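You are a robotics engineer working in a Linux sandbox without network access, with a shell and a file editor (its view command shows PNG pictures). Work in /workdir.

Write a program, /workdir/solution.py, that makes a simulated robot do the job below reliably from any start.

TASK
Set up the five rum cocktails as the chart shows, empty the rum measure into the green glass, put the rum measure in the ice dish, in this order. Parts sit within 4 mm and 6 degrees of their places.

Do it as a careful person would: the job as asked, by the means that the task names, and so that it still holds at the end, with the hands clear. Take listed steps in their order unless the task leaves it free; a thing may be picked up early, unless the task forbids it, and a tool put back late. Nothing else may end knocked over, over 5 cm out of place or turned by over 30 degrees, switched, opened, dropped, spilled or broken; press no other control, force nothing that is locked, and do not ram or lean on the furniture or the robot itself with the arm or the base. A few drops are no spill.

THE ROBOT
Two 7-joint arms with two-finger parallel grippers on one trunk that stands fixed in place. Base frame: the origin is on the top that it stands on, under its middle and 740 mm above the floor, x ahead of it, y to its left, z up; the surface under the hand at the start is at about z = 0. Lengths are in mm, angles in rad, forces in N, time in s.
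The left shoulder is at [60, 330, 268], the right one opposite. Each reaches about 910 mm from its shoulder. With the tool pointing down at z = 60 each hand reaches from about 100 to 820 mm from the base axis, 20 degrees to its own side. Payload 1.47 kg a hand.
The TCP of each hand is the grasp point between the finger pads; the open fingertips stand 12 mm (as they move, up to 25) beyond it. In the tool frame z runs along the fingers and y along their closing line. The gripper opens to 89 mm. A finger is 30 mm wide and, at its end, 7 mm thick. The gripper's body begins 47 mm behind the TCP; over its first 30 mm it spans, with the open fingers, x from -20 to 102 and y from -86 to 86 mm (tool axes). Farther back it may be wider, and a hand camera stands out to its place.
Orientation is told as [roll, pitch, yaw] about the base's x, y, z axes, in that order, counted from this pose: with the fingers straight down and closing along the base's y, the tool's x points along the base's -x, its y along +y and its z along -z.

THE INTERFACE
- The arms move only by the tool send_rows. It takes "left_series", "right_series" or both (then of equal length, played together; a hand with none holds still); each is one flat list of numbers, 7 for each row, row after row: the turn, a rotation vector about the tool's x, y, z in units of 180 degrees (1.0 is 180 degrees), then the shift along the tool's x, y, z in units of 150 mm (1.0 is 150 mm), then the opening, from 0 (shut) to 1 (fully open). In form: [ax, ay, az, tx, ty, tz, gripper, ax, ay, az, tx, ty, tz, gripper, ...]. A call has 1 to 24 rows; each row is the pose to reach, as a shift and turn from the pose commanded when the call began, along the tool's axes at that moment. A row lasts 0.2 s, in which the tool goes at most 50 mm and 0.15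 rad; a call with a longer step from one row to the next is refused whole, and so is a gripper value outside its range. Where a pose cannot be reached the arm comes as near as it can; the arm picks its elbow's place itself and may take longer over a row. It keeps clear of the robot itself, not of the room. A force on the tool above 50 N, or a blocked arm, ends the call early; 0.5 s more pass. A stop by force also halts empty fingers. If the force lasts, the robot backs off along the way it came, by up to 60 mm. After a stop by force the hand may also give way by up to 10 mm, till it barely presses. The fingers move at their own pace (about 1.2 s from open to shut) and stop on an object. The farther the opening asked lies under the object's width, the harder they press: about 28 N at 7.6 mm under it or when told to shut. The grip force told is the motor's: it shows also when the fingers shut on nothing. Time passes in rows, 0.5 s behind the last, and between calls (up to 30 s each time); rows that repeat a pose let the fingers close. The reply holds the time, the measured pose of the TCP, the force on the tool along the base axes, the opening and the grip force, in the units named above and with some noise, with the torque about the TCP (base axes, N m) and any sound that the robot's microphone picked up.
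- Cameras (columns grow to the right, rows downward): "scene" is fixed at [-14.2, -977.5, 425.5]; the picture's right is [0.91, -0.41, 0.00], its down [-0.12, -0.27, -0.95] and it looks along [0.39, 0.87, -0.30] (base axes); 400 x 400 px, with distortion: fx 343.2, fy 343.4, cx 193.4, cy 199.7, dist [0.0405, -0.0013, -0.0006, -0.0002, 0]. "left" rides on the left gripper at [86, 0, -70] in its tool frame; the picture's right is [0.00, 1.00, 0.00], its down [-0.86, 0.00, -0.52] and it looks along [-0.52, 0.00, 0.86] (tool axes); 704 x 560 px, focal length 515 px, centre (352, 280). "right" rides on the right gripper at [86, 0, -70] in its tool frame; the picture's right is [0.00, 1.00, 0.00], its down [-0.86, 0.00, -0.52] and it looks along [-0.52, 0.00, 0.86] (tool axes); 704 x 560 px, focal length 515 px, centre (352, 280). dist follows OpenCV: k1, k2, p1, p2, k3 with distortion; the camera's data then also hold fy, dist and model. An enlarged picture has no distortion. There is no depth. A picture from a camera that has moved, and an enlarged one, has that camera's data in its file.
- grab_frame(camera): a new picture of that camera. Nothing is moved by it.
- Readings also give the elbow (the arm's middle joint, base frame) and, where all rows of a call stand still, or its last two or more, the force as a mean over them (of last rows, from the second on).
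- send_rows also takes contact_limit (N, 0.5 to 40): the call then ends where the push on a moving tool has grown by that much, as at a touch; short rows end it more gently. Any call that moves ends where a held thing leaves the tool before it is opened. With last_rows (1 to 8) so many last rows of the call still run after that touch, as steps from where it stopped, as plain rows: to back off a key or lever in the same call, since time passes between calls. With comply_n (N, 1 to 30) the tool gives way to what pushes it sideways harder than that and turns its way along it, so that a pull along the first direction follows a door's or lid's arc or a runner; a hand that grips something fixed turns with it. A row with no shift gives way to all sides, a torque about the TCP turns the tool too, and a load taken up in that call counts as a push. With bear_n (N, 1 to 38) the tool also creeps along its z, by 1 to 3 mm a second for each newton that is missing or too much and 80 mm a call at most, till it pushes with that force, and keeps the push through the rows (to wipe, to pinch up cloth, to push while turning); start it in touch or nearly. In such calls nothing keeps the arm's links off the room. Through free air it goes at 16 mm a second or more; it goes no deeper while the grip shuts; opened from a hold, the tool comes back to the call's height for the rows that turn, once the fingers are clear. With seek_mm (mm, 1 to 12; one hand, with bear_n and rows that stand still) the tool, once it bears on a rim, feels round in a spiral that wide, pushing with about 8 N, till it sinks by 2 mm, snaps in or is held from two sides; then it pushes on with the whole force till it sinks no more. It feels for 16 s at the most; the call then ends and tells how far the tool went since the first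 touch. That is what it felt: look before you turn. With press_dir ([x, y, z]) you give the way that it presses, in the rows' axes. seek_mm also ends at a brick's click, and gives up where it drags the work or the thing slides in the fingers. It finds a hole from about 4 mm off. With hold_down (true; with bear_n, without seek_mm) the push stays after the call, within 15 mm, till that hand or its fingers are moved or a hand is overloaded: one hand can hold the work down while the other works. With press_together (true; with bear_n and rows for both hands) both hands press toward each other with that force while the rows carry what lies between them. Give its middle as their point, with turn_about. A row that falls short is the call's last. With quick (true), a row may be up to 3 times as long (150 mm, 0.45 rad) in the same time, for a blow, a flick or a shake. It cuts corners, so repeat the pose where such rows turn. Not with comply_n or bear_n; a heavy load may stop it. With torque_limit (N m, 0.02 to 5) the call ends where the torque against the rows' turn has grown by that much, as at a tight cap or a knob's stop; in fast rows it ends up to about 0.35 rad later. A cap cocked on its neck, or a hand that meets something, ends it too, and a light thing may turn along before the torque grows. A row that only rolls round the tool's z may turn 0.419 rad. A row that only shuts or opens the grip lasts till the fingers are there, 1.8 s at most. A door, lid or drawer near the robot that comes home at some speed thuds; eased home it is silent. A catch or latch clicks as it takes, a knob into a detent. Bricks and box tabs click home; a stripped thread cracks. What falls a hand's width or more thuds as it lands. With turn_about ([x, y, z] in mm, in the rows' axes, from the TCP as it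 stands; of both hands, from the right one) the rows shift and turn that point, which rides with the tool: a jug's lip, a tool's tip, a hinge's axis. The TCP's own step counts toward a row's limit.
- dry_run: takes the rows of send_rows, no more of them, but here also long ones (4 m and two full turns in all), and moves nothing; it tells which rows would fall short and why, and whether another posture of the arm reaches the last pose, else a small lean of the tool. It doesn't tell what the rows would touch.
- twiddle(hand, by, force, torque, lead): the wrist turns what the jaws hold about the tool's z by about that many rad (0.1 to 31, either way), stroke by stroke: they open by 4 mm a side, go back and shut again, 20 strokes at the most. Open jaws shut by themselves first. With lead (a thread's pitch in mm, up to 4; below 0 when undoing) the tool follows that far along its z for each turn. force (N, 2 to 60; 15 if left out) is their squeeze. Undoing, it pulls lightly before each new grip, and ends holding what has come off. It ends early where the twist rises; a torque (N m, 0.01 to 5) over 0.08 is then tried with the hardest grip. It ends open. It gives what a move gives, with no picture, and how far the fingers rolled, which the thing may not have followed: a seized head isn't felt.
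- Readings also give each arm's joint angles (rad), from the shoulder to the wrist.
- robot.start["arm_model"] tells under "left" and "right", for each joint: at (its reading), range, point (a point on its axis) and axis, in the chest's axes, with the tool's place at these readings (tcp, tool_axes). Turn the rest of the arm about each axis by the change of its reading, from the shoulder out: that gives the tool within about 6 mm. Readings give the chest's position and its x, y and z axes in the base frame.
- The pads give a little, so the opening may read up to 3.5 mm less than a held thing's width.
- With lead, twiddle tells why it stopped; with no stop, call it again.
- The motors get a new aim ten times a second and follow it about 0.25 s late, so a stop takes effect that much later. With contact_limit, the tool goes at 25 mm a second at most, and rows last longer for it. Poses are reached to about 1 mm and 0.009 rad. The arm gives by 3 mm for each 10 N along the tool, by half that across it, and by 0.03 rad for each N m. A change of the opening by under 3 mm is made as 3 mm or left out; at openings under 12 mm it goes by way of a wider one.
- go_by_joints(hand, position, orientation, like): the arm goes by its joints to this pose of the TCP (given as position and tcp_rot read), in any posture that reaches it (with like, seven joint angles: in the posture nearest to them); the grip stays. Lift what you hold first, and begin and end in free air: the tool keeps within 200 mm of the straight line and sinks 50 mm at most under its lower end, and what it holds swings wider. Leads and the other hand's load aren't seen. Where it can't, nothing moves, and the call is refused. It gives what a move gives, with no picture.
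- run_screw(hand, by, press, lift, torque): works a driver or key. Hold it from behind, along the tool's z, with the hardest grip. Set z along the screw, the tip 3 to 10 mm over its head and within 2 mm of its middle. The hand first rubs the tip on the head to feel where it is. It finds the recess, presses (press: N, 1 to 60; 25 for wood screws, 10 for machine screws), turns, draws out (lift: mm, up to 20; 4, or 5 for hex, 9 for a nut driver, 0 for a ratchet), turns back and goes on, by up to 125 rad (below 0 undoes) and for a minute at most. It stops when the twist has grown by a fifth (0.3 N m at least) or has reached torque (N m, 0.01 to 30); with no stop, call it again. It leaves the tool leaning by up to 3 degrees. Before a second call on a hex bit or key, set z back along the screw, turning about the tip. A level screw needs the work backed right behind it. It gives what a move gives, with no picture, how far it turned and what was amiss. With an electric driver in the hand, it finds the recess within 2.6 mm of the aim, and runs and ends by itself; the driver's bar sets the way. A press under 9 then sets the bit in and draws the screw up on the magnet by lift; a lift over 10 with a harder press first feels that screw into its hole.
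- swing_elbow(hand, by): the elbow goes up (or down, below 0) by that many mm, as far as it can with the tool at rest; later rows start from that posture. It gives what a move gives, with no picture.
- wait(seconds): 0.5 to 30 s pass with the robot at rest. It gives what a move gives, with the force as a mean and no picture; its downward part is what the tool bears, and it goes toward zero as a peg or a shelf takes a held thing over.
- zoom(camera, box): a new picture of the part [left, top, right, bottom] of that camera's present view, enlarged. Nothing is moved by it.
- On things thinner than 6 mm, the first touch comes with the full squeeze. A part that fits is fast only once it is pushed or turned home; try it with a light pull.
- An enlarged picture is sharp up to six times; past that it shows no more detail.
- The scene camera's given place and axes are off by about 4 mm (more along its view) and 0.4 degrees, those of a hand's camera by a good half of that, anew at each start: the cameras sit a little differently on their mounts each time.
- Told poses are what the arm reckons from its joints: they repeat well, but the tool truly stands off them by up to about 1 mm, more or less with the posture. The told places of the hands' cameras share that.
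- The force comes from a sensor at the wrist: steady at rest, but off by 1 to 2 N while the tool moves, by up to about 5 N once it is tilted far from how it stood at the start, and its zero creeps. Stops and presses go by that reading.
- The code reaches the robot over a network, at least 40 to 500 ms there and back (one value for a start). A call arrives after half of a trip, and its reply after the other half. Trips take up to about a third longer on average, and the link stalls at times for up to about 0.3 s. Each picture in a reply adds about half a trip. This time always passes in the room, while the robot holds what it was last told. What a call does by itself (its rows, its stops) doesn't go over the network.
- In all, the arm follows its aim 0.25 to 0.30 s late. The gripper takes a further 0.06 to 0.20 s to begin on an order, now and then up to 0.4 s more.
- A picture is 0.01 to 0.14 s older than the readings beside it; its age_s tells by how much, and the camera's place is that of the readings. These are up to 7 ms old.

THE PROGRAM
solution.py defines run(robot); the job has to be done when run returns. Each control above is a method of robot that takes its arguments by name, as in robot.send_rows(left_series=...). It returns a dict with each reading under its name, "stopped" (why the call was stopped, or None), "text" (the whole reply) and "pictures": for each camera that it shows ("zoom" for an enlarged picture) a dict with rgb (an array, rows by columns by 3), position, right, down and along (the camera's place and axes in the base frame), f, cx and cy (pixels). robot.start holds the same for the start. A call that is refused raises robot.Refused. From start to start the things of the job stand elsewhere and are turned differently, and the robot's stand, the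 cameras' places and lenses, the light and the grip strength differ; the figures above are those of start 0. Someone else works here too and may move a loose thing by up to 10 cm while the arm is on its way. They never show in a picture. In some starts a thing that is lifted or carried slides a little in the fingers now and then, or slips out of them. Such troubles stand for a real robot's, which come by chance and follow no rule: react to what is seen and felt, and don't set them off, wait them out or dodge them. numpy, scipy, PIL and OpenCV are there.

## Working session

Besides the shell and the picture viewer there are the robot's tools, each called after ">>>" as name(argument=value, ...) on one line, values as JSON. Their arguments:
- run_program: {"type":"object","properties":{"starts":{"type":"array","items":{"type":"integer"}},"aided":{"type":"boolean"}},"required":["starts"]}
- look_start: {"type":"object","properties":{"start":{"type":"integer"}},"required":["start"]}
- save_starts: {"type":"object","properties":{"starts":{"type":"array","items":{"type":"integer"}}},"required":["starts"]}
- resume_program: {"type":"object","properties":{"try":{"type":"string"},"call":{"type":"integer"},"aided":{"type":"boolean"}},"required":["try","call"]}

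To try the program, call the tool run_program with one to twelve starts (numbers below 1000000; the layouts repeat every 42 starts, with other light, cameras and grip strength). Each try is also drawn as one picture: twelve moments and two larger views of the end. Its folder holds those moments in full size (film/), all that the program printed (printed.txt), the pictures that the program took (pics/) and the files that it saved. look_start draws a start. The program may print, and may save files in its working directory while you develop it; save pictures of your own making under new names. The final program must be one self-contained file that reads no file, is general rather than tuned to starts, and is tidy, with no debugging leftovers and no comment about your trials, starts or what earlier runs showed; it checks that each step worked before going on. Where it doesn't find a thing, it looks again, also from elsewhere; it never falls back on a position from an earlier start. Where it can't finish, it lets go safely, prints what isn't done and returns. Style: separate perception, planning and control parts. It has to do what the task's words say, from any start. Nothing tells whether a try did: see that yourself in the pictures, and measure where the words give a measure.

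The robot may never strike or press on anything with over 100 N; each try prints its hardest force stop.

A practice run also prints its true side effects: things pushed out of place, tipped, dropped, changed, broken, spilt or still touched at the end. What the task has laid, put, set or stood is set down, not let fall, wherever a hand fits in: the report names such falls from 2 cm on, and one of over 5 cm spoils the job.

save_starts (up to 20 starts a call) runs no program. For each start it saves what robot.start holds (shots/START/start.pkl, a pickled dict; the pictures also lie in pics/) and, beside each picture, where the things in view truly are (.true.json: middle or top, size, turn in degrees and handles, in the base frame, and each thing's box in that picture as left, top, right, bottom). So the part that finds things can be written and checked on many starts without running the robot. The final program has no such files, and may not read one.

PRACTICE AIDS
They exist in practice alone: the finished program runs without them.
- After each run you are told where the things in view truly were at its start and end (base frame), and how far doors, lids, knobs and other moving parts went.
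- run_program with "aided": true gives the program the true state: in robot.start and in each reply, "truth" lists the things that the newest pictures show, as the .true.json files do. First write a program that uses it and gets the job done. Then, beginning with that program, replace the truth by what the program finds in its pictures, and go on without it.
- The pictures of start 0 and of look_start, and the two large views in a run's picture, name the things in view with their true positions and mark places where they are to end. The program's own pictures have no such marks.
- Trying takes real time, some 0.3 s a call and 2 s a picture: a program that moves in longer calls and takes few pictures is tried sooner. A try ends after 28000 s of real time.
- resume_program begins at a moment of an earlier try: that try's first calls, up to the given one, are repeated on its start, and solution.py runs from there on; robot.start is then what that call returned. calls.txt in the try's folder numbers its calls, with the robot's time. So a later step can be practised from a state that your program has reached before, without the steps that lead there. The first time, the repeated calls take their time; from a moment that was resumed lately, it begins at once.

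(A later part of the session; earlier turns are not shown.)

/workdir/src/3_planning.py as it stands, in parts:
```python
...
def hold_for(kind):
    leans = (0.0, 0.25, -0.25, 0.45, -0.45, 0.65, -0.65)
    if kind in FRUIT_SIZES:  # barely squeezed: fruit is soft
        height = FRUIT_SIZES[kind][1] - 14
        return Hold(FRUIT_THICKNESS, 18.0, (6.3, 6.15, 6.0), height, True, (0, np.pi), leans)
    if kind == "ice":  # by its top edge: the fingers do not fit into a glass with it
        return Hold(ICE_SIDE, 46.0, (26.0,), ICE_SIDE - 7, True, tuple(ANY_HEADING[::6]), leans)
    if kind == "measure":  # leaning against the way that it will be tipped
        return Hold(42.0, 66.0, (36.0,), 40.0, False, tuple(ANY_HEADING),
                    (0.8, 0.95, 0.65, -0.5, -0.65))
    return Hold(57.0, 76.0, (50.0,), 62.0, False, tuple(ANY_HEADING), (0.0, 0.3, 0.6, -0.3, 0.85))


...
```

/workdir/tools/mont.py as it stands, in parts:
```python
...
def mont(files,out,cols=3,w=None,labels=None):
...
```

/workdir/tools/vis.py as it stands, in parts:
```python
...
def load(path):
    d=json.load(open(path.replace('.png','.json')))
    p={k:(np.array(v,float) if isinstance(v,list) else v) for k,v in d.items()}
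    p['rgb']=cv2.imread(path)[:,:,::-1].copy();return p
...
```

```bash
cd /workdir && cat src/4_control.py src/5_job.py src/9_dev.py tools/build.py
```

```text
# ======================================================================================
# Control
# ======================================================================================

ROWS_PER_CALL = 24
TOUCHED = "as much as was asked"  # in the reply to a call that ended at its contact limit


class Hand:
    """One arm with its gripper and camera. It tracks the pose that it last commanded."""

    def __init__(self, robot, side):
        self.robot, self.side = robot, side
        self.arm = Arm(robot.start["arm_model"][side], np.array(robot.start["chest position"]))
        self.outward = np.sign(self.arm.shoulder[1])
        self.opening = FULL_OPENING
        self.mount = Mount()
        self.parked = False
        self.accept(robot.start)

    # ---- readings

    def accept(self, reading):
        """Take the measured pose for the commanded one."""
        self.reading = reading
        self.aim_place, self.aim_axes = self.place, self.axes

    def read(self, name):
        return np.array(self.reading[f"{self.side}_{name}"], float)

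    @property
    def place(self):
        return self.read("position")

    @property
    def axes(self):
        return Rotation.from_euler("xyz", self.read("tcp_rot")).as_matrix() @ TOOL_DOWN

    @property
    def pose(self):
        """The commanded pose."""
        return Pose.of(self.aim_place, self.aim_axes)

    @property
    def twist(self):
        """Arm.twist of the present pose, on the side of the range where the wrist really is."""
        roll = self.arm.roll_sense * self.read("joint angles")[6]
        return roll + wrap(self.arm.twist(self.pose) - roll)

    def in_tool(self, point):
        return self.axes.T @ (point - self.place)

    def in_base(self, tool_point):
        return self.place + self.axes @ tool_point

    def rest(self, seconds=0.5):
        self.reading = self.robot.wait(seconds=seconds)

    def look(self):
        picture = self.robot.grab_frame(camera=self.side)["pictures"][self.side]
        return View(picture, self.mount, float(self.read("width")))

    # ---- moves

    def series(self, poses):
        """The rows for the poses. Their turns run on smoothly past half a turn."""
        rows, last = [], np.zeros(3)
        for pose in poses:
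            turn = Rotation.from_matrix(self.aim_axes.T @ pose.axes).as_rotvec() / np.pi
            other = turn - 2 * turn / max(np.linalg.norm(turn), 1e-9)
            last = min((turn, other), key=lambda vector: np.linalg.norm(vector - last))
            shift = self.aim_axes.T @ (pose.place - self.aim_place) / 150
            rows += [*last, *shift, self.opening / FULL_OPENING]
        return {f"{self.side}_series": [float(value) for value in rows]}

    def can_follow(self, route, then=()):
        """Ask the robot whether the route, thinned out to fit a call, and what follows is in reach."""
        stride = -(-len(route) // (ROWS_PER_CALL - len(then)))
        try:
            reply = self.robot.dry_run(**self.series([*route[::-stride][::-1], *then]))
        except self.robot.Refused:
            return False
        return "fall short" not in reply["text"]

    def send(self, poses, **options):
        """Send one call. Returns whether it was ended by the touch that was asked for."""
        start, goal = self.aim_place, poses[-1]
        self.parked = False
        self.reading = self.robot.send_rows(**self.series(poses), **options)
        why = self.reading["stopped"]
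        if not why and np.linalg.norm(self.place - goal.place) < 10:
            self.aim_place, self.aim_axes = goal.place, goal.axes
            return False
        if why and TOUCHED in why:
            line = (goal.place - start) / max(np.linalg.norm(goal.place - start), 1e-6)
            self.aim_place = start + line * (line @ (self.place - start))
            return True
        self.accept(self.reading)
        raise Trouble(why or f"the {self.side} arm fell short")

    def follow(self, poses, step=40.0, turn=0.13, **options):
        """Pass through the poses, easing in and out, by at most `step` mm and `turn` rad a row."""
        path = np.array([[*pose.place, *pose.angles] for pose in [self.pose, *poses]])
        path[:, 3] = np.unwrap(path[:, 3])
        legs = np.diff(path, axis=0)
        effort = np.max([np.linalg.norm(legs[:, :3], axis=1) / step,
                            np.abs(legs[:, 3:]) @ [1, 0.5, 0.5] / turn,
                            np.linalg.norm(legs[:, 3:], axis=1) / turn], 0)
        clock = np.concatenate([[0], np.cumsum(effort + 1e-9)])
        calls = int(clock[-1] // (ROWS_PER_CALL - 4)) + 1
        span = clock[-1] / calls
        pace = np.array([0.4, *np.ones(int(np.ceil(max(span - 0.8, 0)))), 0.4, 0])
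        for call in range(calls):
            moments = span * (call + np.cumsum(pace) / pace.sum())
            rows = np.stack([np.interp(moments, clock, column) for column in path.T], 1)
            if self.send([Pose(row[:3], *row[3:]) for row in rows], **options):
                return True
        return False

    def shift(self, by, **options):
        return self.follow([self.pose.shifted(by)], **options)

    def rise(self, height=CARRY_HEIGHT, **options):
        if self.aim_place[2] < height - 1:
            self.follow([self.pose.raised_to(height)], **options)

    def lower(self, by, limit, step=4.0):
        """Go down until the push grows by `limit`. Returns whether something was touched."""
        return self.shift(-by * UP, step=step, contact_limit=limit)

    def settle(self, tool_point, target, within):
        """Correct the arm's small following error until a point of the tool is at the target.

        The joints ignore very small steps, so each correction is made with a little hop.
        `within` holds the tolerances along the heading, across it and in height.
        """
        frame = np.array([bearing(self.pose.heading), bearing(self.pose.heading + np.pi / 2), UP])
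        for attempt in range(8):
            error = target - self.in_base(tool_point)
            if np.all(np.abs(frame @ error) < np.multiply(within, 1 + 0.1 * attempt)):
                break
            goal = self.pose.shifted(error * (1.0 if np.linalg.norm(error) > 1.2 else 0.7))
            self.send([goal.shifted(3 * UP), goal, goal, goal])

    def swing_to(self, pose, like):
        """Go to a pose with the tool straight down by the joints, in a posture like this one."""
        try:
            self.accept(self.robot.go_by_joints(
                hand=self.side, position=[float(value) for value in pose.place],
                orientation=[0.0, 0.0, float(wrap(pose.heading))], like=[float(v) for v in like]))
        except self.robot.Refused:
            return False
        return not self.reading["stopped"]

    def set_opening(self, opening):
        self.opening = opening
        self.send([self.pose])

    def holds(self, width):
        return self.read("finger_force") > 1.0 and abs(self.read("width") - width) < 4.0


# ======================================================================================
# The job
# ======================================================================================

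PARKED_JOINTS = (0.43, -1.13, -0.92, 1.96, -0.88, 1.92, 0.87)  # elbow back and out of the way
GENTLY = dict(step=18.0, turn=0.09)


@dataclass
class Grasp:
    """A thing in a hand."""

    hand: Hand
    thing: Thing
    hold: Hold
    tilt: float
    foot: np.ndarray  # of the thing, in the tool's axes
    ways: list  # for each stage that is to come


class Bartender:
    def __init__(self, robot):
        self.hands = [Hand(robot, "left"), Hand(robot, "right")]
        self.world = World()

    # ---- getting about

    def find_route(self, hand, ways, room):
        """The first of the best ways that the robot agrees to, and the route to it."""
        for way in ways[:8]:
            for route in routes(hand.arm, room, hand.pose, hand.twist, way.poses[0], hand.opening)[:2]:
                if hand.can_follow(route, way.poses[1:] + [way.poses[-1].shifted(-6 * UP)]):
                    return way, route
        return None, None

    def travel(self, hand, ways, room, **speed):
        """Go to the first pose of one of the ways, and return that way's poses."""
        hand.rise(**speed)
        way, route = self.find_route(hand, ways, room)
        if way is None:
            raise Trouble(f"the {hand.side} hand finds no way there")
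        hand.follow(route, **speed)
        return way.poses

    def swing(self, hand, pose, like):
        """Swing an empty hand by the joints; that is done high up and away from the charts."""
        hand.rise()
        x, y, z = hand.aim_place
        if z > 300 and x < 420 and hand.swing_to(pose, like):
            return True
        for place in ([np.clip(x, 330, 400), y, 330], [370, hand.outward * 200, 330],
                      [350, hand.outward * 450, 360]):
            twist = np.clip(hand.twist, -2.6, 2.6)
            way = Way([Pose(np.array(place, float), hand.arm.azimuth(place) + np.pi + twist)])
            route = self.find_route(hand, [way], Room(self.world))[1]
            if route:
                hand.follow(route)
                if hand.swing_to(pose, like):
                    return True
        return False

    def park(self, hand):
        if not hand.parked:
            spot = Pose(np.array([160.0, hand.outward * 700, 340.0]), -hand.outward * 1.8)
            hand.parked = self.swing(hand, spot, PARKED_JOINTS)
            if not hand.parked:
                print("park refused")

    def make_ready(self, hand):
        """Get the other arm out of the way, and this arm's elbow up."""
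        for other in self.hands:
            if other is not hand:
                self.park(other)
        if hand.parked or abs(hand.read("joint angles")[2]) > 0.9:
            place = np.array([350.0, hand.outward * 130, 320.0])
            pose = Pose(place, hand.arm.azimuth(place) + np.pi)
            self.swing(hand, pose, hand.arm.postures([pose])[0][0])
            hand.parked = False
        hand.rise()

    def arrange(self, things, stages):
        """Choose which of the things to take, with which hand and how, so that all the stages
        after the pick are in reach as well. A stage maps an arm, a room, a hold and a tilt to ways."""
        hold = hold_for(things[0].kind)
        plans = []
        for tilt in hold.tilts:
            for thing in things:
                room = Room(self.world, [thing])
                for hand in self.hands:
                    ways = [ways_to(hand.arm, room, hold, tilt, thing.foot, thing.yaw)]
                    for stage in stages:
                        ways.append(ways[-1] and stage(hand.arm, room, hold, tilt))
                    if all(ways):
                        merit = min(w[0].merit for w in ways) - abs(abs(tilt) - hold.tilts[0])
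                        merit += 0.1 * (not hand.parked)
                        plans.append((merit, hand, thing, tilt, ways, room))
        for merit, hand, thing, tilt, ways, room in sorted(plans, key=lambda plan: -plan[0])[:10]:
            self.make_ready(hand)
            agreed = []
            for stage in ways[::-1]:
                way = self.find_route(hand, stage, room)[0]
                if way is None:
                    break
                agreed.insert(0, [way] + [other for other in stage if other is not way])
            else:
                print("plan", hand.side, tilt, round(merit, 2))
                return Grasp(hand, thing, hold, tilt, hold.foot(tilt), agreed)
        raise Trouble("neither hand reaches")

    # ---- looking

    def survey(self):
        views = []
        for hand in self.hands:
            hand.look()
            self.make_ready(hand)
            for y in (130, 380, 630):
                pose = aimed(hand.outward * np.pi / 2, CAMERA_SLANT).bringing(CAMERA_PLACE, [310, hand.outward * y, 520])
                self.travel(hand, [Way([pose])], Room(self.world))
                views.append(hand.look())
        find_all(views, self.world)

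    # ---- taking and setting down

    def take(self, things, stages, **speed):
        for _ in range(3):
            grasp = self.arrange(things, stages)
            hand, thing, hold = grasp.hand, grasp.thing, grasp.hold
            hand.set_opening(hold.opening)
            grip = self.travel(hand, grasp.ways.pop(0), Room(self.world, [thing]))[-1]
            was = thing.foot
            locate(hand.look(), thing)
            if level_distance(was, thing.foot) > 15:
                continue
            turn = min(hold.turns, key=lambda turn: abs(wrap(thing.yaw + turn - grip.heading)))
            heading = thing.yaw + turn if len(hold.turns) <= 4 else grip.heading
            grip = aimed(heading, grasp.tilt).bringing(grasp.foot, thing.foot)
            drop = thing.outline[3] + 12 - (grip.place[2] - 25)
            hand.follow([grip.shifted(drop * UP)])
            was = thing.foot
            locate(hand.look(), thing)
            if level_distance(was, thing.foot) > 15:
                continue
            break
        if thing.kind in FRUIT_SIZES:
            for side in (-1, 1):
                aside = [grip.shifted((drop + 20) * UP + side * 70 * bearing(heading + np.pi / 2))]
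                if hand.can_follow(aside):
                    hand.follow(aside)
                    hand.look()
        grip = aimed(heading, grasp.tilt).bringing(grasp.foot, thing.foot)
        hand.follow([grip.shifted(drop * UP)])
        if hand.lower(drop, 4):
            raise Trouble(f"the fingers met something on the way to the {thing.kind}")
        hand.settle(grasp.foot, thing.foot, (1.0, 0.6, 0.7))
        for squeeze in hold.squeezes:
            hand.set_opening(squeeze)
            if hand.holds(hold.width):
                break
            hand.set_opening(hold.opening)
        else:
            raise Trouble(f"the {thing.kind} is not in the fingers")
        grasp.foot = hand.in_tool(thing.foot) * [1, 0, 1]
        hand.shift(18 * UP, step=6)
        hand.rise(**speed)
        hand.look()
        return grasp

    def bring(self, grasp, **speed):
        return self.travel(grasp.hand, grasp.ways.pop(0), Room(self.world, [grasp.thing]), **speed)

    def hover(self, grasp, foot, heading=None, **speed):
        heading = grasp.hand.pose.heading if heading is None else heading
        grasp.hand.follow([aimed(heading, grasp.tilt).bringing(grasp.foot, foot)], **speed)

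    # ---- the steps

    def place_glass(self, colour):
        world = self.world
        glass = world.glasses[colour]
        grasp = self.take([glass], [lambda *how: ways_to(*how, world.well(colour), 0)])
        hand = grasp.hand
        self.bring(grasp)
        locate(hand.look(), world.board)
        self.hover(grasp, world.well(colour) + 15 * UP)
        locate(hand.look(), world.board)
        well = world.well(colour)
        hand.settle(grasp.foot, well + 13 * UP, (0.4, 0.4, 1.5))
        hand.lower(18, 3, 3)
        print(colour, "foot at", hand.in_base(grasp.foot) - well)
        hand.set_opening(70)
        hand.shift(60 * UP)
        glass.foot = well
        locate(hand.look(), glass)
        hand.rise()

    def add_ice(self, colour, turn):
        world = self.world
        glass = world.glasses[colour]

        def release(tilt):
            return glass.foot + (GLASS_HEIGHT + 1.5 - 6 * abs(tilt) - hold_for("ice").height) * UP

        grasp = self.take(world.ice, [lambda arm, room, hold, tilt: ways_to(
            arm, Room(world, [glass]), hold, tilt, release(tilt), world.board.yaw + turn)])
        hand = grasp.hand
        world.ice.remove(grasp.thing)
        self.bring(grasp)
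        locate(hand.look(), glass)
        self.hover(grasp, glass.foot + (GLASS_HEIGHT + 8) * UP)
        locate(hand.look(), glass)
        above = glass.foot + (GLASS_HEIGHT + 4) * UP
        hand.settle(grasp.foot, above, (0.8, 0.8, 1.0))
        if hand.lower(above[2] - release(grasp.tilt)[2], 2, 3):
            print("touched", hand.in_base(grasp.foot) - release(grasp.tilt))
            hand.shift(1.0 * UP)
        hand.set_opening(35)
        hand.shift(45 * UP)
        hand.look()
        hand.rise()

    def garnish(self, colour, kind):
        world = self.world
        glass = world.glasses[colour]
        slit = FRUIT_SIZES[kind][2]
        outward = world.board.yaw + FRUIT_BEARING

        def seat():
            return glass.foot + RIM_RADIUS * bearing(outward) + (GLASS_HEIGHT - slit) * UP

        grasp = self.take([fruit for fruit in world.fruit if fruit.kind == kind], [
            lambda arm, room, hold, tilt: ways_to(arm, Room(world, [glass]), hold, tilt, seat(), outward)])
        hand = grasp.hand
        world.fruit.remove(grasp.thing)
        self.bring(grasp)
        locate(hand.look(), glass)
        self.hover(grasp, seat() + (slit + 6) * UP)
        locate(hand.look(), glass)
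        hand.settle(grasp.foot, seat() + (slit + 3) * UP, (0.3, 0.8, 1.0))
        touched = hand.lower(slit + 3, 1.5, 1.5)
        print(colour, kind, touched, "foot at", hand.in_base(grasp.foot) - seat(), hand.read("contact_force"))
        hand.look()
        hand.set_opening(grasp.hold.opening)
        world.garnishes[colour] = Thing(kind, seat(), outward)
        hand.shift(30 * UP, step=10)
        hand.look()
        hand.rise()

    def add_rum(self):
        world = self.world
        measure, glass = world.measure, world.glasses["green"]
        grasp = self.take([measure], [lambda *how: ways_to_pour(*how, glass),
                                      lambda *how: ways_to(*how, world.dish.point(0, 0, DISH_FLOOR), 0)], **GENTLY)
        hand = grasp.hand
        poses = self.bring(grasp, **GENTLY)
        was = glass.foot
        locate(hand.look(), glass)
        poses = [pose.shifted(glass.foot - was) for pose in poses]
        hand.follow(poses[1:2], **GENTLY)
        hand.look()
        hand.rest(2)
        print("before", hand.read("contact_force"))
        hand.follow(poses[2:], step=6, turn=0.04)
        hand.rest(3)
        hand.look()
        hand.follow(poses[-2:0:-1], step=15, turn=0.1)
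        hand.rest(2)
        print("after", hand.read("contact_force"))
        hand.look()
        self.bring(grasp)
        locate(hand.look(), world.dish)
        floor = world.dish.point(0, 0, DISH_FLOOR)
        self.hover(grasp, floor + 18 * UP)
        hand.look()
        hand.settle(grasp.foot, floor + 16 * UP, (0.8, 0.8, 2))
        hand.lower(22, 2, 3)
        hand.set_opening(grasp.hold.opening)
        measure.foot = floor
        hand.shift(50 * UP)
        hand.look()
        hand.rise()

    def serve(self):
        self.survey()
        steps = [(self.place_glass, colour) for colour in COLOURS]
        steps += [(self.add_ice, colour, turn) for colour, _, turn in CHART if turn is not None]
        steps += [(self.garnish, colour, kind) for colour, kind, _ in CHART]
        steps += [(self.add_rum,)]
        for step, *arguments in steps:
            step(*arguments)
        for hand in self.hands:
            self.park(hand)


def run(robot):
    Bartender(robot).serve()


# ---- development logging
import pickle as _pickle, time as _time, traceback as _tb, dataclasses as _dc, copy as _copy
_run = run
_RESUME = None
class _Log:
    def __init__(s, robot):
        s._r=robot; s.start=robot.start; s.Refused=robot.Refused; s.log=[]; s.n=0; s.t0=_time.time(); s.spent={}
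    def __getattr__(s,name):
        def call(**kw):
            t=_time.time()
            try: r=getattr(s._r,name)(**kw)
            except s.Refused as x: print('REFUSED',name,str(x)[:150]); raise
            s.n+=1
            s.spent[name]=s.spent.get(name,0)+_time.time()-t
            e={k:v for k,v in r.items() if k not in('pictures','text')}
            e['call']=name; e['kw']=kw; e['n']=s.n
            e['stack']=[(f.name,f.lineno) for f in _tb.extract_stack() if 'solution' in f.filename][2:-1]
            if name=='dry_run' or r.get('stopped'): e['text']=r['text']
            e['pics']={c:{k:v for k,v in p.items() if k!='rgb'} for c,p in r.get('pictures',{}).items()}
            for p in r.get('pictures',{}).values(): p['truth']=r.get('truth')
            s.log.append(e)
            if r.get('stopped') and 'as much as was asked' not in r['stopped']: print('STOP',r['stopped'])
            for k in r:
                if 'sound' in k or 'heard' in k or 'micro' in k: print('SOUND',k,r[k])
            if name=='dry_run' and 'short' in r['text']: print('DRY',r['text'][r['text'].find('('):][:70])
            return r
        return call
def _restore(v):
    if isinstance(v,dict): return Thing(**v) if 'kind' in v else {k:_restore(x) for k,x in v.items()}
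    return [_restore(x) for x in v] if isinstance(v,list) else v
def run(robot):
    import builtins,sys
    np.set_printoptions(precision=2,suppress=True)
    L=_Log(robot); out=[]; pr=builtins.print; points=[]; res=_pickle.loads(_RESUME) if _RESUME else None; live=[not res]
    if res: L.start={**res['start'],**robot.start}; L.n=res['n']
    def hook(name):
        f=getattr(Bartender,name)
        def g(self,*a):
            if not live[0]:
                if (name,a)!=res['key']: return
                live[0]=True; self.world.__dict__.update(_restore(res['world']))
                for h,d in zip(self.hands,res['hands']): h.mount.__dict__.update(d.pop('mount')); h.__dict__.update(d)
            points.append(_copy.deepcopy(dict(n=L.n,key=(name,a),world=_dc.asdict(self.world),hands=[dict(mount=h.mount.__dict__,**{k:getattr(h,k) for k in('opening','parked','aim_place','aim_axes')}) for h in self.hands])))
            print('==',name,*a)
            return f(self,*a)
        setattr(Bartender,name,g)
    for name in('survey','place_glass','add_ice','garnish','add_rum'): hook(name)
    builtins.print=lambda *a,**k: out.append(f'[{L.n}] '+' '.join(str(x) for x in a))
    try: _run(L)
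    except Exception: out.append('EXC '+' < '.join(f'{f.name}:{f.lineno}' for f in _tb.extract_tb(sys.exc_info()[2])[:1:-1])[:300]+' '+repr(sys.exc_info()[1]))
    finally:
        builtins.print=pr
        out.append(f'real {_time.time()-L.t0:.0f}s '+str({k:round(v) for k,v in L.spent.items()}))
        open('log.txt','w').write('\n'.join(out)+'\n')
        print('\n'.join(o[:420] for o in out[-2:]))
        _pickle.dump({'start':{k:v for k,v in L.start.items() if k!='pictures'},'log':L.log,'points':points},open('log.pkl','wb'))
"""build.py stub|dev|final [out] [RUNDIR CALL]  (resume at the step that began after CALL)"""
import sys,pickle
mode=sys.argv[1]
parts={'stub':['1_facts','2_stub','3_planning','4_control','5_job','9_dev'],
       'dev':['1_facts','2_perception','3_planning','4_control','5_job','9_dev'],
       'final':['1_facts','2_perception','3_planning','4_control','5_job']}[mode]
out=sys.argv[2] if len(sys.argv)>2 and sys.argv[2]!='-' else '/workdir/solution.py'
s=''.join(open(f'/workdir/src/{p}.py').read() for p in parts)
if mode=='final': s=''.join(l for l in s.splitlines(True) if '#dev' not in l)
if len(sys.argv)>3:
    d=pickle.load(open(sys.argv[3]+'/log.pkl','rb'))
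    p=[p for p in d['points'] if p['n']==int(sys.argv[4])][0]
    p['start']={k:d['start'][k] for k in('arm_model','chest position')}
    s=s.replace('_RESUME = None','_RESUME = '+repr(pickle.dumps(p)))
open(out,'w').write(s)
```

```bash
cd /workdir && sed -i 's/(0.8, 0.95, 0.65, -0.5, -0.65))/(0.95, 1.1, 0.8, -0.65, -0.8))/' src/3_planning.py && python3 tools/build.py stub && cat tools/exp.py tools/vis.py tools/mont.py tools/lg.py tools/layout.py && ls runs
```

```text
"""python3 tools/exp.py BODYFILE [mode]: build solution.py with run() replaced by BODYFILE; all prints shown"""
import sys,subprocess
subprocess.run(['python3','/workdir/tools/build.py',sys.argv[2] if len(sys.argv)>2 else 'stub'])
s=open('/workdir/solution.py').read()
k=s.index('# ---- development logging')
tail=s[k:].replace("print('DRY',r['text'][r['text'].find('('):][:70])","pass").replace("out[-2:]","out[-40:]").replace("o[:200]","o[:400]")
open('/workdir/solution.py','w').write(s[:k]+open(sys.argv[1]).read()+'\n'+tail)
import numpy as np, cv2, json
def load(path):
    d=json.load(open(path.replace('.png','.json')))
    p={k:(np.array(v,float) if isinstance(v,list) else v) for k,v in d.items()}
    p['rgb']=cv2.imread(path)[:,:,::-1].copy();return p
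def proj(p,P):
    d=np.asarray(P,float)-p['position'];z=d@p['along']
    return np.stack([p['cx']+p['f']*(d@p['right'])/z,p['cy']+p['f']*(d@p['down'])/z],-1)
def rect(p,o,u,v,hu,hv,s,grid=10):
    a=np.arange(-hu*s,hu*s+1)/s;b=np.arange(-hv*s,hv*s+1)/s
    P=np.array(o,float)+a[None,:,None]*np.array(u)+b[::-1,None,None]*np.array(v)
    uv=proj(p,P).astype(np.float32)-0.5
    im=cv2.remap(p['rgb'],uv[...,0],uv[...,1],cv2.INTER_CUBIC)[:,:,::-1].copy()
    if grid:
        ov=im.copy()
        for x in range(-int(hu//grid)*grid,int(hu)+1,grid):
            cv2.line(ov,(int((x+hu)*s),0),(int((x+hu)*s),9999),(255,255,0) if x else (255,0,255),1)
        for y in range(-int(hv//grid)*grid,int(hv)+1,grid):
            cv2.line(ov,(0,int((hv-y)*s)),(9999,int((hv-y)*s)),(255,255,0) if y else (255,0,255),1)
        im=cv2.addWeighted(im,.7,ov,.3,0)
    return im
def uvec(deg): a=np.radians(deg);return np.array([np.cos(a),np.sin(a),0])
Z=np.array([0,0,1.])
import sys,cv2,numpy as np
def mont(files,out,cols=3,w=None,labels=None):
    ims=[cv2.imread(f) if isinstance(f,str) else f for f in files]
    if w is None: w=ims[0].shape[1]
    ims=[cv2.resize(i,(w,int(i.shape[0]*w/i.shape[1])),interpolation=cv2.INTER_AREA if i.shape[1]>w else cv2.INTER_CUBIC) for i in ims]
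    h=max(i.shape[0] for i in ims)
    rows=(len(ims)+cols-1)//cols
    M=np.zeros((rows*h,cols*w,3),np.uint8)
    for k,i in enumerate(ims):
        i=i.copy()
        lab=labels[k] if labels else (files[k][-28:] if isinstance(files[k],str) else str(k))
        cv2.putText(i,lab,(3,14),0,0.45,(0,0,0),3);cv2.putText(i,lab,(3,14),0,0.45,(255,255,255),1)
        M[k//cols*h:k//cols*h+i.shape[0],k%cols*w:k%cols*w+w]=i
    cv2.imwrite(out,M)
if __name__=='__main__':
    mont(sys.argv[4:],sys.argv[1],int(sys.argv[2]),int(sys.argv[3]))
import sys,pickle
d=pickle.load(open(sys.argv[1]+'/log.pkl','rb'));a,b=int(sys.argv[2]),int(sys.argv[3]);mode=sys.argv[4] if len(sys.argv)>4 else 'j'
for e in d['log'][a-1:b]:
    if e["call"] in("refused","dry_run",'grab_frame','zoom'):
        if mode!='j':print(e['n'],e['call'],e['stack'][-2:])
        continue
    s='left' if 'left_series' in e['kw'] or e['kw'].get('hand')=='left' else 'right'
    if e['call']=='wait': s=last
    last=s
    if mode=='j': print(e['n'],e['time'],s[0],e[s+'_position'],e[s+'_tcp_rot'],e[s+'_joint angles'],e['stack'][-3][0],(e['stopped'] or '')[:30])
    else: print(e['n'],e['time'],s[0],e[s+'_position'],e[s+'_tcp_rot'],'F',e[s+'_contact_force'],'w',e[s+'_width'],e[s+'_finger_force'],e['stack'][-2][0],(e['stopped'] or '')[:30])
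import pickle,numpy as np
def world_of(S,s):
    """truth World of layout s, with gaps filled; S = solution namespace (module)"""
    L=pickle.load(open('/workdir/layouts.pkl','rb'))[s%42]
    w=S.World(); fr=[]
    for t in L:
        n=t['name']
        if n=='dish': w.dish=S.Thing('dish',np.array([*t['top'][:2],0.]),np.radians(t['yaw']));continue
        if n in('recipe chart','leaflet','ice dish'): continue
        th=S.Thing({'tasting':'board','garnish':'rack','rum':'measure'}.get(n.split()[0],n.split()[0]),np.array([*t['centre'][:2],t['foot_top_z'][0]],float),np.radians(t['yaw']))
        if n.endswith('glass'): th.colour=th.kind;th.kind='glass';w.glasses[th.colour]=th
        elif th.kind=='ice': w.ice.append(th)
        elif th.kind in S.FRUIT_SIZES: fr.append(th)
        else: setattr(w,th.kind,th)
    o=[f for f in fr if f.kind=='orange'][0]
    w.rack=S.Thing('rack',S.at_height(o.point(0,-68),0),o.yaw)
    w.fruit=[S.Thing(k,w.rack.point(0,34*(i-2),5),o.yaw) for i,k in enumerate(['lime','pineapple','lime','lemon','orange'])]
    return w
002_start1
005_start0
006_start0
007_start0
008_start0
009_start0
010_start0
011_start0
011_start1
011_start3
012_start0
013_start0
014_start0
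015_start0
016_start0
017_start0
018_start0
019_start0
020_start0
020_start2
021_start0
022_start0
023_start0
```

>>> run_program(starts=[5,8,17,26], aided=true)

```text
start 5: the program ran to its end; ended at 618 s after 475 calls; force stops 0; side effects: none; picture: runs/024_start5/film.png
truly, at the start (base frame, mm): tasting board middle [248.0, -316.0, 11.0], turned -72.0 degrees; green glass middle [438.0, -452.0, 41.0], turned -24.0 degrees; ice block middle [187.0, 152.0, 20.0], turned -157.0 degrees; lime wheel middle [329.0, -636.0, 27.0], turned -98.0 degrees; blue glass middle [390.0, -1.0, 41.0], turned -130.0 degrees; lime wheel middle [261.0, -627.0, 27.0], turned -98.0 degrees; orange glass middle [441.0, -331.0, 41.0], turned 4.0 degrees; ice block middle [219.0, 101.0, 20.0], turned -143.0 degrees; orange wheel middle [396.0, -646.0, 33.0], turned -98.0 degrees; yellow glass middle [426.0, -736.0, 41.0], turned -91.0 degrees; pineapple wedge middle [295.0, -632.0, 27.0], turned -98.0 degrees; red glass middle [450.0, -169.0, 41.0], turned 83.0 degrees; lemon wheel middle [362.0, -641.0, 30.0], turned -98.0 degrees; rum measure middle [395.0, 172.0, 28.0], turned -70.0 degrees; dish top [178.0, 110.0, 4.0], turned -148.0 degrees; ice dish middle [178.0, 110.0, 7.0], turned -148.0 degrees
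truly, at the end (base frame, mm): tasting board middle [248.0, -316.0, 11.0], turned -72.0 degrees; green glass middle [203.0, -136.0, 54.0], turned 91.0 degrees; blue glass middle [231.0, -224.0, 54.0], turned -165.0 degrees; ice block middle [262.0, -311.0, 43.0], turned -22.0 degrees; lime wheel middle [252.0, -243.0, 92.0], turned -42.0 degrees; orange glass middle [260.0, -311.0, 54.0], turned -49.0 degrees; ice block middle [232.0, -225.0, 43.0], turned -138.0 degrees; orange wheel middle [281.0, -329.0, 92.0], turned -42.0 degrees; yellow glass middle [288.0, -400.0, 54.0], turned -60.0 degrees; pineapple wedge middle [378.0, -474.0, 18.0], turned -38.0 degrees; red glass middle [316.0, -488.0, 54.0], turned 15.0 degrees; lemon wheel middle [336.0, -506.0, 92.0], turned -42.0 degrees; dish top [178.0, 110.0, 4.0], turned -148.0 degrees; garnish rack middle [329.0, -636.0, 9.0], turned -98.0 degrees
[458] after [-1.2  0.5  1.1]
real 651s {'grab_frame': 89, 'go_by_joints': 22, 'dry_run': 22, 'send_rows': 497, 'wait': 9}

start 8: the program ran to its end; ended at 706 s after 520 calls; force stops 0; side effects: none; picture: runs/024_start8/film.png
truly, at the start (base frame, mm): tasting board middle [203.0, 57.0, 11.0], turned -97.0 degrees; green glass middle [370.0, -120.0, 41.0], turned -101.0 degrees; ice block middle [192.0, 402.0, 20.0], turned 8.0 degrees; lime wheel middle [294.0, -316.0, 27.0], turned -88.0 degrees; blue glass middle [358.0, 487.0, 41.0], turned 22.0 degrees; ice block middle [249.0, 420.0, 20.0], turned 15.0 degrees; lime wheel middle [227.0, -318.0, 27.0], turned -88.0 degrees; orange glass middle [344.0, -13.0, 41.0], turned 53.0 degrees; ice block middle [174.0, 459.0, 20.0], turned 22.0 degrees; orange wheel middle [362.0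, -315.0, 33.0], turned -88.0 degrees; yellow glass middle [66.0, -197.0, 41.0], turned -176.0 degrees; pineapple wedge middle [260.0, -317.0, 27.0], turned -88.0 degrees; red glass middle [384.0, 109.0, 41.0], turned -6.0 degrees; lemon wheel middle [328.0, -316.0, 30.0], turned -88.0 degrees; rum measure middle [437.0, 393.0, 28.0], turned -160.0 degrees; dish top [212.0, 439.0, 4.0], turned 17.0 degrees
truly, at the end (base frame, mm): tasting board middle [203.0, 57.0, 11.0], turned -97.0 degrees; blue glass middle [227.0, 145.0, 54.0], turned -40.0 degrees; lime wheel middle [238.0, 120.0, 92.0], turned -67.0 degrees; orange glass middle [217.0, 55.0, 54.0], turned 78.0 degrees; orange wheel middle [228.0, 29.0, 92.0], turned -67.0 degrees; yellow glass middle [204.0, -37.0, 54.0], turned 120.0 degrees; pineapple wedge middle [215.0, -62.0, 93.0], turned -67.0 degrees; red glass middle [193.0, -128.0, 54.0], turned -45.0 degrees; lemon wheel middle [204.0, -153.0, 92.0], turned -67.0 degrees; ice dish middle [212.0, 439.0, 7.0], turned 17.0 degrees
[517] DRY (row 4: the arm is stretched; short by 24.0 mm and 0.017 rad; no clear
real 715s {'grab_frame': 96, 'go_by_joints': 37, 'dry_run': 47, 'send_rows': 512, 'wait': 10}

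start 17: the program ran to its end; ended at 636 s after 491 calls; force stops 0; side effects: none; picture: runs/024_start17/film.png
truly, at the start (base frame, mm): tasting board middle [256.0, 111.0, 11.0], turned -91.0 degrees; green glass middle [441.0, 166.0, 41.0], turned 4.0 degrees; ice block middle [241.0, 539.0, 20.0], turned 40.0 degrees; lime wheel middle [202.0, -202.0, 27.0], turned -79.0 degrees; blue glass middle [386.0, 72.0, 41.0], turned 119.0 degrees; ice block middle [280.0, 585.0, 20.0], turned 47.0 degrees; lime wheel middle [135.0, -215.0, 27.0], turned -79.0 degrees; orange glass middle [388.0, -133.0, 41.0], turned -73.0 degrees; ice block middle [195.0, 578.0, 20.0], turned 54.0 degrees; orange wheel middle [269.0, -189.0, 33.0], turned -79.0 degrees; yellow glass middle [376.0, -322.0, 41.0], turned -176.0 degrees; pineapple wedge middle [168.0, -209.0, 27.0], turned -79.0 degrees; red glass middle [81.0, 197.0, 41.0], turned 115.0 degrees; lemon wheel middle [235.0, -196.0, 30.0], turned -79.0 degrees; rum measure middle [368.0, 315.0, 28.0], turned -123.0 degrees; dish top [238.0, 582.0, 4.0], turned 49.0 degrees
truly, at the end (base frame, mm): tasting board middle [256.0, 111.0, 11.0], turned -91.0 degrees; green glass middle [271.0, 296.0, 54.0], turned 29.0 degrees; lime wheel middle [285.0, 272.0, 92.0], turned -61.0 degrees; blue glass middle [269.0, 204.0, 54.0], turned 149.0 degrees; lime wheel middle [283.0, 181.0, 92.0], turned 118.0 degrees; orange glass middle [268.0, 111.0, 54.0], turned -45.0 degrees; ice block middle [269.0, 110.0, 43.0], turned -41.0 degrees; orange wheel middle [281.0, 87.0, 92.0], turned -61.0 degrees; yellow glass middle [267.0, 18.0, 54.0], turned -121.0 degrees; pineapple wedge middle [332.0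, -92.0, 18.0], turned -60.0 degrees; red glass middle [265.0, -73.0, 54.0], turned 119.0 degrees; lemon wheel middle [279.0, -97.0, 92.0], turned -61.0 degrees; rum measure middle [239.0, 582.0, 32.0], turned 128.0 degrees; dish top [238.0, 582.0, 4.0], turned 49.0 degrees; ice dish middle [238.0, 582.0, 7.0], turned 49.0 degrees
[474] after [ 0.2 -0.5 -2.2]
real 651s {'grab_frame': 91, 'go_by_joints': 21, 'dry_run': 42, 'send_rows': 476, 'wait': 9}

start 26: the program ran to its end; ended at 598 s after 469 calls; force stops 0; side effects: none; picture: runs/024_start26/film.png
truly, at the start (base frame, mm): tasting board middle [313.0, 122.0, 11.0], turned -90.0 degrees; green glass middle [437.0, 17.0, 41.0], turned -96.0 degrees; ice block middle [385.0, 613.0, 20.0], turned 141.0 degrees; lime wheel middle [364.0, -263.0, 27.0], turned -113.0 degrees; blue glass middle [466.0, 345.0, 41.0], turned 97.0 degrees; ice block middle [334.0, 643.0, 20.0], turned 148.0 degrees; lime wheel middle [302.0, -237.0, 27.0], turned -113.0 degrees; orange glass middle [472.0, 123.0, 41.0], turned -22.0 degrees; ice block middle [355.0, 561.0, 20.0], turned 155.0 degrees; orange wheel middle [427.0, -289.0, 33.0], turned -113.0 degrees; yellow glass middle [433.0, -91.0, 41.0], turned -121.0 degrees; pineapple wedge middle [333.0, -250.0, 27.0], turned -113.0 degrees; red glass middle [477.0, 232.0, 41.0], turned 67.0 degrees; lemon wheel middle [396.0, -276.0, 30.0], turned -113.0 degrees; rum measure middle [321.0, 439.0, 28.0], turned -150.0 degrees; dish top [344.0, 602.0, 4.0], turned 150.0 degrees
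truly, at the end (base frame, mm): tasting board middle [313.0, 122.0, 11.0], turned -90.0 degrees; green glass middle [325.0, 306.0, 54.0], turned -75.0 degrees; lime wheel middle [339.0, 282.0, 92.0], turned -60.0 degrees; blue glass middle [325.0, 214.0, 54.0], turned 15.0 degrees; lime wheel middle [339.0, 190.0, 92.0], turned -60.0 degrees; orange glass middle [326.0, 122.0, 54.0], turned -15.0 degrees; orange wheel middle [340.0, 98.0, 92.0], turned -60.0 degrees; yellow glass middle [326.0, 29.0, 54.0], turned -120.0 degrees; pineapple wedge middle [388.0, -72.0, 18.0], turned -59.0 degrees; red glass middle [325.0, -62.0, 54.0], turned 150.0 degrees; lemon wheel middle [339.0, -86.0, 92.0], turned -60.0 degrees; rum measure middle [343.0, 603.0, 32.0], turned 60.0 degrees; dish top [344.0, 602.0, 4.0], turned 150.0 degrees; ice dish middle [344.0, 602.0, 7.0], turned 150.0 degrees
[454] DRY (row 7: joint 4 at its end (1 is at the shoulder); short by 19.0 mm an
real 625s {'grab_frame': 87, 'go_by_joints': 19, 'dry_run': 20, 'send_rows': 476, 'wait': 11}
```

```bash
cd /workdir && for s in 5 8 17 26; do echo "--- $s"; grep -v '^\[[0-9]*\] DRY' runs/024_start$s/log.txt | cut -c1-130 | grep -v 'plan '; done
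```

```text
--- 5
[0] == survey
[23] == place_glass green
[47] green foot at [ 0.39  0.8  -0.1 ]
[51] == place_glass blue
[79] blue foot at [0.1  0.07 0.  ]
[83] == place_glass orange
[105] orange foot at [-0.44 -0.03 -0.  ]
[109] == place_glass yellow
[141] yellow foot at [ 0.15 -0.01 -0.1 ]
[145] == place_glass red
[168] red foot at [-0.9  -0.34 -0.3 ]
[172] == add_ice green 0.0
[198] == add_ice blue 0.4363323129985824
[228] == add_ice orange 0.8726646259971648
[255] == garnish green lime
[289] green lime False foot at [ 0.21 -0.08  0.3 ] [-0.6  0.2  0.4]
[294] == garnish blue lime
[322] blue lime False foot at [0.09 0.24 0.44] [-0.7  0.8  0. ]
[327] == garnish orange orange
[351] MOVED glass 3
[356] orange orange False foot at [-0.03 -0.02  0.1 ] [ 0.4 -0.3 -0.4]
[361] == garnish yellow pineapple
[390] yellow pineapple True foot at [ 0.67 -0.14 22.1 ] [-0.3 -0.2  0. ]
[395] == garnish red lemon
[424] red lemon False foot at [-0.84  0.13  0.6 ] [-0.5  0.1  0.1]
[429] == add_rum
[452] before [-1.3  0.4  1.4]
[458] after [-1.2  0.5  1.1]
real 651s {'grab_frame': 89, 'go_by_joints': 22, 'dry_run': 22, 'send_rows': 497, 'wait': 9}
--- 8
[0] == survey
[23] == place_glass green
[32] MOVED glass 66
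[55] green foot at [0.34 0.41 0.1 ]
[59] == place_glass blue
[86] blue foot at [-0.09 -0.42  0.4 ]
[90] == place_glass orange
[118] orange foot at [ 0.04  0.63 -0.4 ]
[122] == place_glass yellow
[178] yellow foot at [ 0.26 -0.87 -0.1 ]
[182] == place_glass red
[211] red foot at [-0.05 -0.24 -0.  ]
[215] == add_ice green 0.0
[240] == add_ice blue 0.4363323129985824
[266] == add_ice orange 0.8726646259971648
[292] == garnish green lime
[320] green lime False foot at [0.05 0.42 0.  ] [-0.5  0.4  0. ]
[325] == garnish blue lime
[354] blue lime False foot at [0.09 0.2  0.2 ] [-0.4  0.2 -0.1]
[359] == garnish orange orange
[396] orange orange True foot at [0.3  0.01 0.2 ] [ 0.1 -0.1 -0.1]
[401] == garnish yellow pineapple
[432] yellow pineapple False foot at [-0.11 -0.19  0.3 ] [-1.2 -0.2 -1. ]
[437] == garnish red lemon
[464] red lemon False foot at [-0.27 -0.14  0.2 ] [-1.4  0.7 -1.2]
[469] == add_rum
[495] before [ 0.3  0.3 -1. ]
[501] after [ 0.5  0.5 -0.9]
real 715s {'grab_frame': 96, 'go_by_joints': 37, 'dry_run': 47, 'send_rows': 512, 'wait': 10}
--- 17
[0] == survey
[23] == place_glass green
[46] green foot at [-0.02  0.86 -0.8 ]
[50] == place_glass blue
[71] blue foot at [-0.68  1.02  0.3 ]
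[75] == place_glass orange
[97] orange foot at [-0.67  0.34  0.4 ]
[101] == place_glass yellow
[124] yellow foot at [ 0.16 -0.54 -0.1 ]
[128] == place_glass red
[182] red foot at [ 0.36 -0.05 -0.  ]
[186] == add_ice green 0.0
[216] == add_ice blue 0.4363323129985824
[243] == add_ice orange 0.8726646259971648
[269] == garnish green lime
[297] green lime True foot at [ 0.76 -0.1   0.  ] [-0.3  0.3 -0.6]
[302] == garnish blue lime
[335] blue lime False foot at [0.42 0.57 0.14] [ 0.8 -0.1  2.3]
[340] == garnish orange orange
[374] orange orange False foot at [0.56 0.12 0.5 ] [-0.4  0.1 -1. ]
[379] == garnish yellow pineapple
[406] yellow pineapple True foot at [-0.17 -0.27 22.3 ] [ 0.   0.5 -0.9]
[411] == garnish red lemon
[441] red lemon False foot at [-0.14  0.09  0.3 ] [ 0.   0.3 -0.9]
[446] == add_rum
[468] before [ 0.5 -0.7 -2. ]
[474] after [ 0.2 -0.5 -2.2]
real 651s {'grab_frame': 91, 'go_by_joints': 21, 'dry_run': 42, 'send_rows': 476, 'wait': 9}
--- 26
[0] == survey
[23] == place_glass green
[46] green foot at [ 0.1   0.09 -0.1 ]
[50] == place_glass blue
[78] blue foot at [ 0.55 -0.34  0.  ]
[82] == place_glass orange
[107] orange foot at [ 0.68 -0.23 -0.1 ]
[111] == place_glass yellow
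[133] yellow foot at [ 0.34 -0.82 -0.1 ]
[137] == place_glass red
[160] red foot at [ 0.14 -0.5   0.3 ]
[164] == add_ice green 0.0
[190] == add_ice blue 0.4363323129985824
[216] == add_ice orange 0.8726646259971648
[242] == garnish green lime
[271] green lime False foot at [ 0.4  -0.32  0.2 ] [0.1 0.  0.3]
[276] == garnish blue lime
[306] blue lime True foot at [-0.16 -0.22  0.6 ] [-0.1  0.5  0.6]
[311] == garnish orange orange
[346] orange orange False foot at [ 0.1  -0.12  0.5 ] [ 0.2  0.1 -0.6]
[351] == garnish yellow pineapple
[386] yellow pineapple True foot at [ 0.32  0.18 22.2 ] [ 0.1 -0.1 -0.4]
[391] == garnish red lemon
[418] red lemon True foot at [-0.13 -0.31  0.5 ] [ 0.1 -0.3  0.3]
[423] == add_rum
[445] before [ 0.2  0.1 -0.6]
[451] after [ 0.1  0.2 -0.8]
real 625s {'grab_frame': 87, 'go_by_joints': 19, 'dry_run': 20, 'send_rows': 476, 'wait': 11}
```

View /workdir/runs/024_start26/film.png

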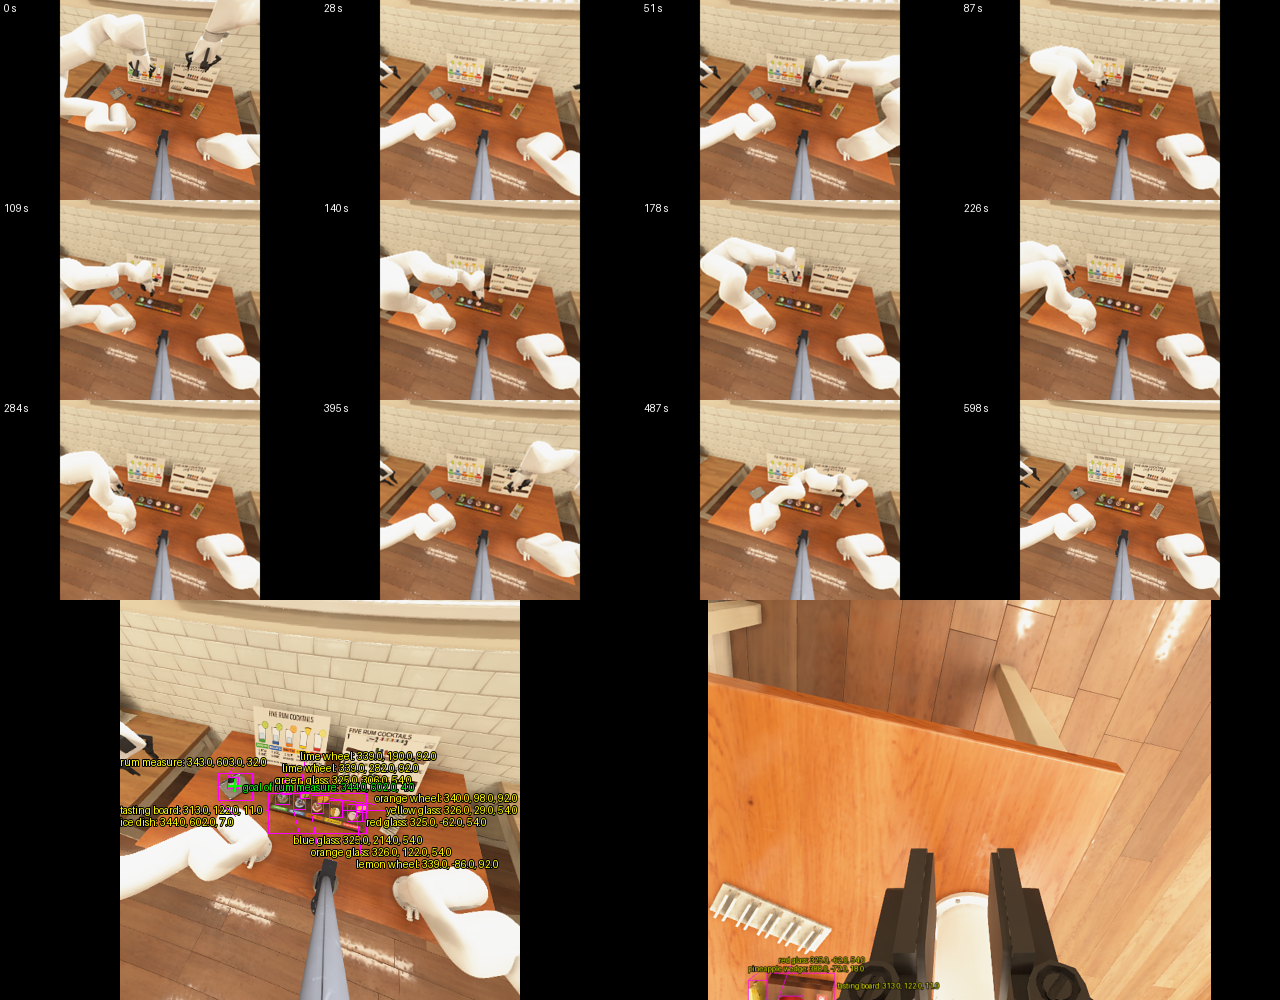

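```bash
cd /workdir && cat > tools/data.py <<'EOF'
"""frames(run) -> list of dict(path, pic (camera data), entry) for each grab_frame/zoom of a logged run"""
import pickle,glob,os,re,cv2,numpy as np
def frames(run):
    d=pickle.load(open(run+'/log.pkl','rb'))
    files=sorted(f for f in glob.glob(run+'/pics/*.png') if not os.path.basename(f).startswith('000_'))
    ents=[e for e in d['log'] if e['call'] in('grab_frame','zoom')]
    assert len(files)==len(ents),(len(files),len(ents))
    out=[];pts=d.get('points',[])
    for f,e in zip(files,ents):
        side=e['kw']['camera']
        pic=dict(list(e['pics'].values())[0])
        step=[p['key'] for p in pts if p['n']<e['n']]
        out.append(dict(path=f,pic=pic,e=e,side=side,n=e['n'],step=step[-1] if step else None,
                        where=[s[0] for s in e['stack']],line=[s[1] for s in e['stack']],truth=e.get('truth'),width=e.get(side+'_width')))
    return out
def picture(fr):
    p={k:(np.array(v,float) if isinstance(v,(list,tuple)) else v) for k,v in fr['pic'].items()}
    p['rgb']=cv2.imread(fr['path'])[:,:,::-1].copy();return p
EOF
python3 - <<'EOF'
import sys;sys.path.insert(0,'tools')
from data import *;from mont import mont
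fs=[]
for s in (26,17,5,8):
    F=[f for f in frames(f'runs/024_start{s}') if f['step'] and f['step'][1][1:]==('pineapple',)]
    for f in F:
        t=[t for t in f['truth'] if 'pine' in t['name']]
        g=[t for t in f['truth'] if 'yellow' in t['name']]
        print(s,f['n'],f['where'][-3],f['e'][f['side']+'_position'],f['e'][f['side']+'_tcp_rot'],t and (t[0]['centre'],t[0]['yaw'],t[0]['foot_top_z'],t[0].get('size')),g and g[0]['centre'])
    fs+=[F[k]['path'] for k in(1,-5,-3,-2)]
mont(fs,'tmp/a.jpg',4,470)
print(t)
EOF
```

```text
Traceback (most recent call last):
  File "<stdin>", line 9, in <module>
KeyError: 'left_position'
```

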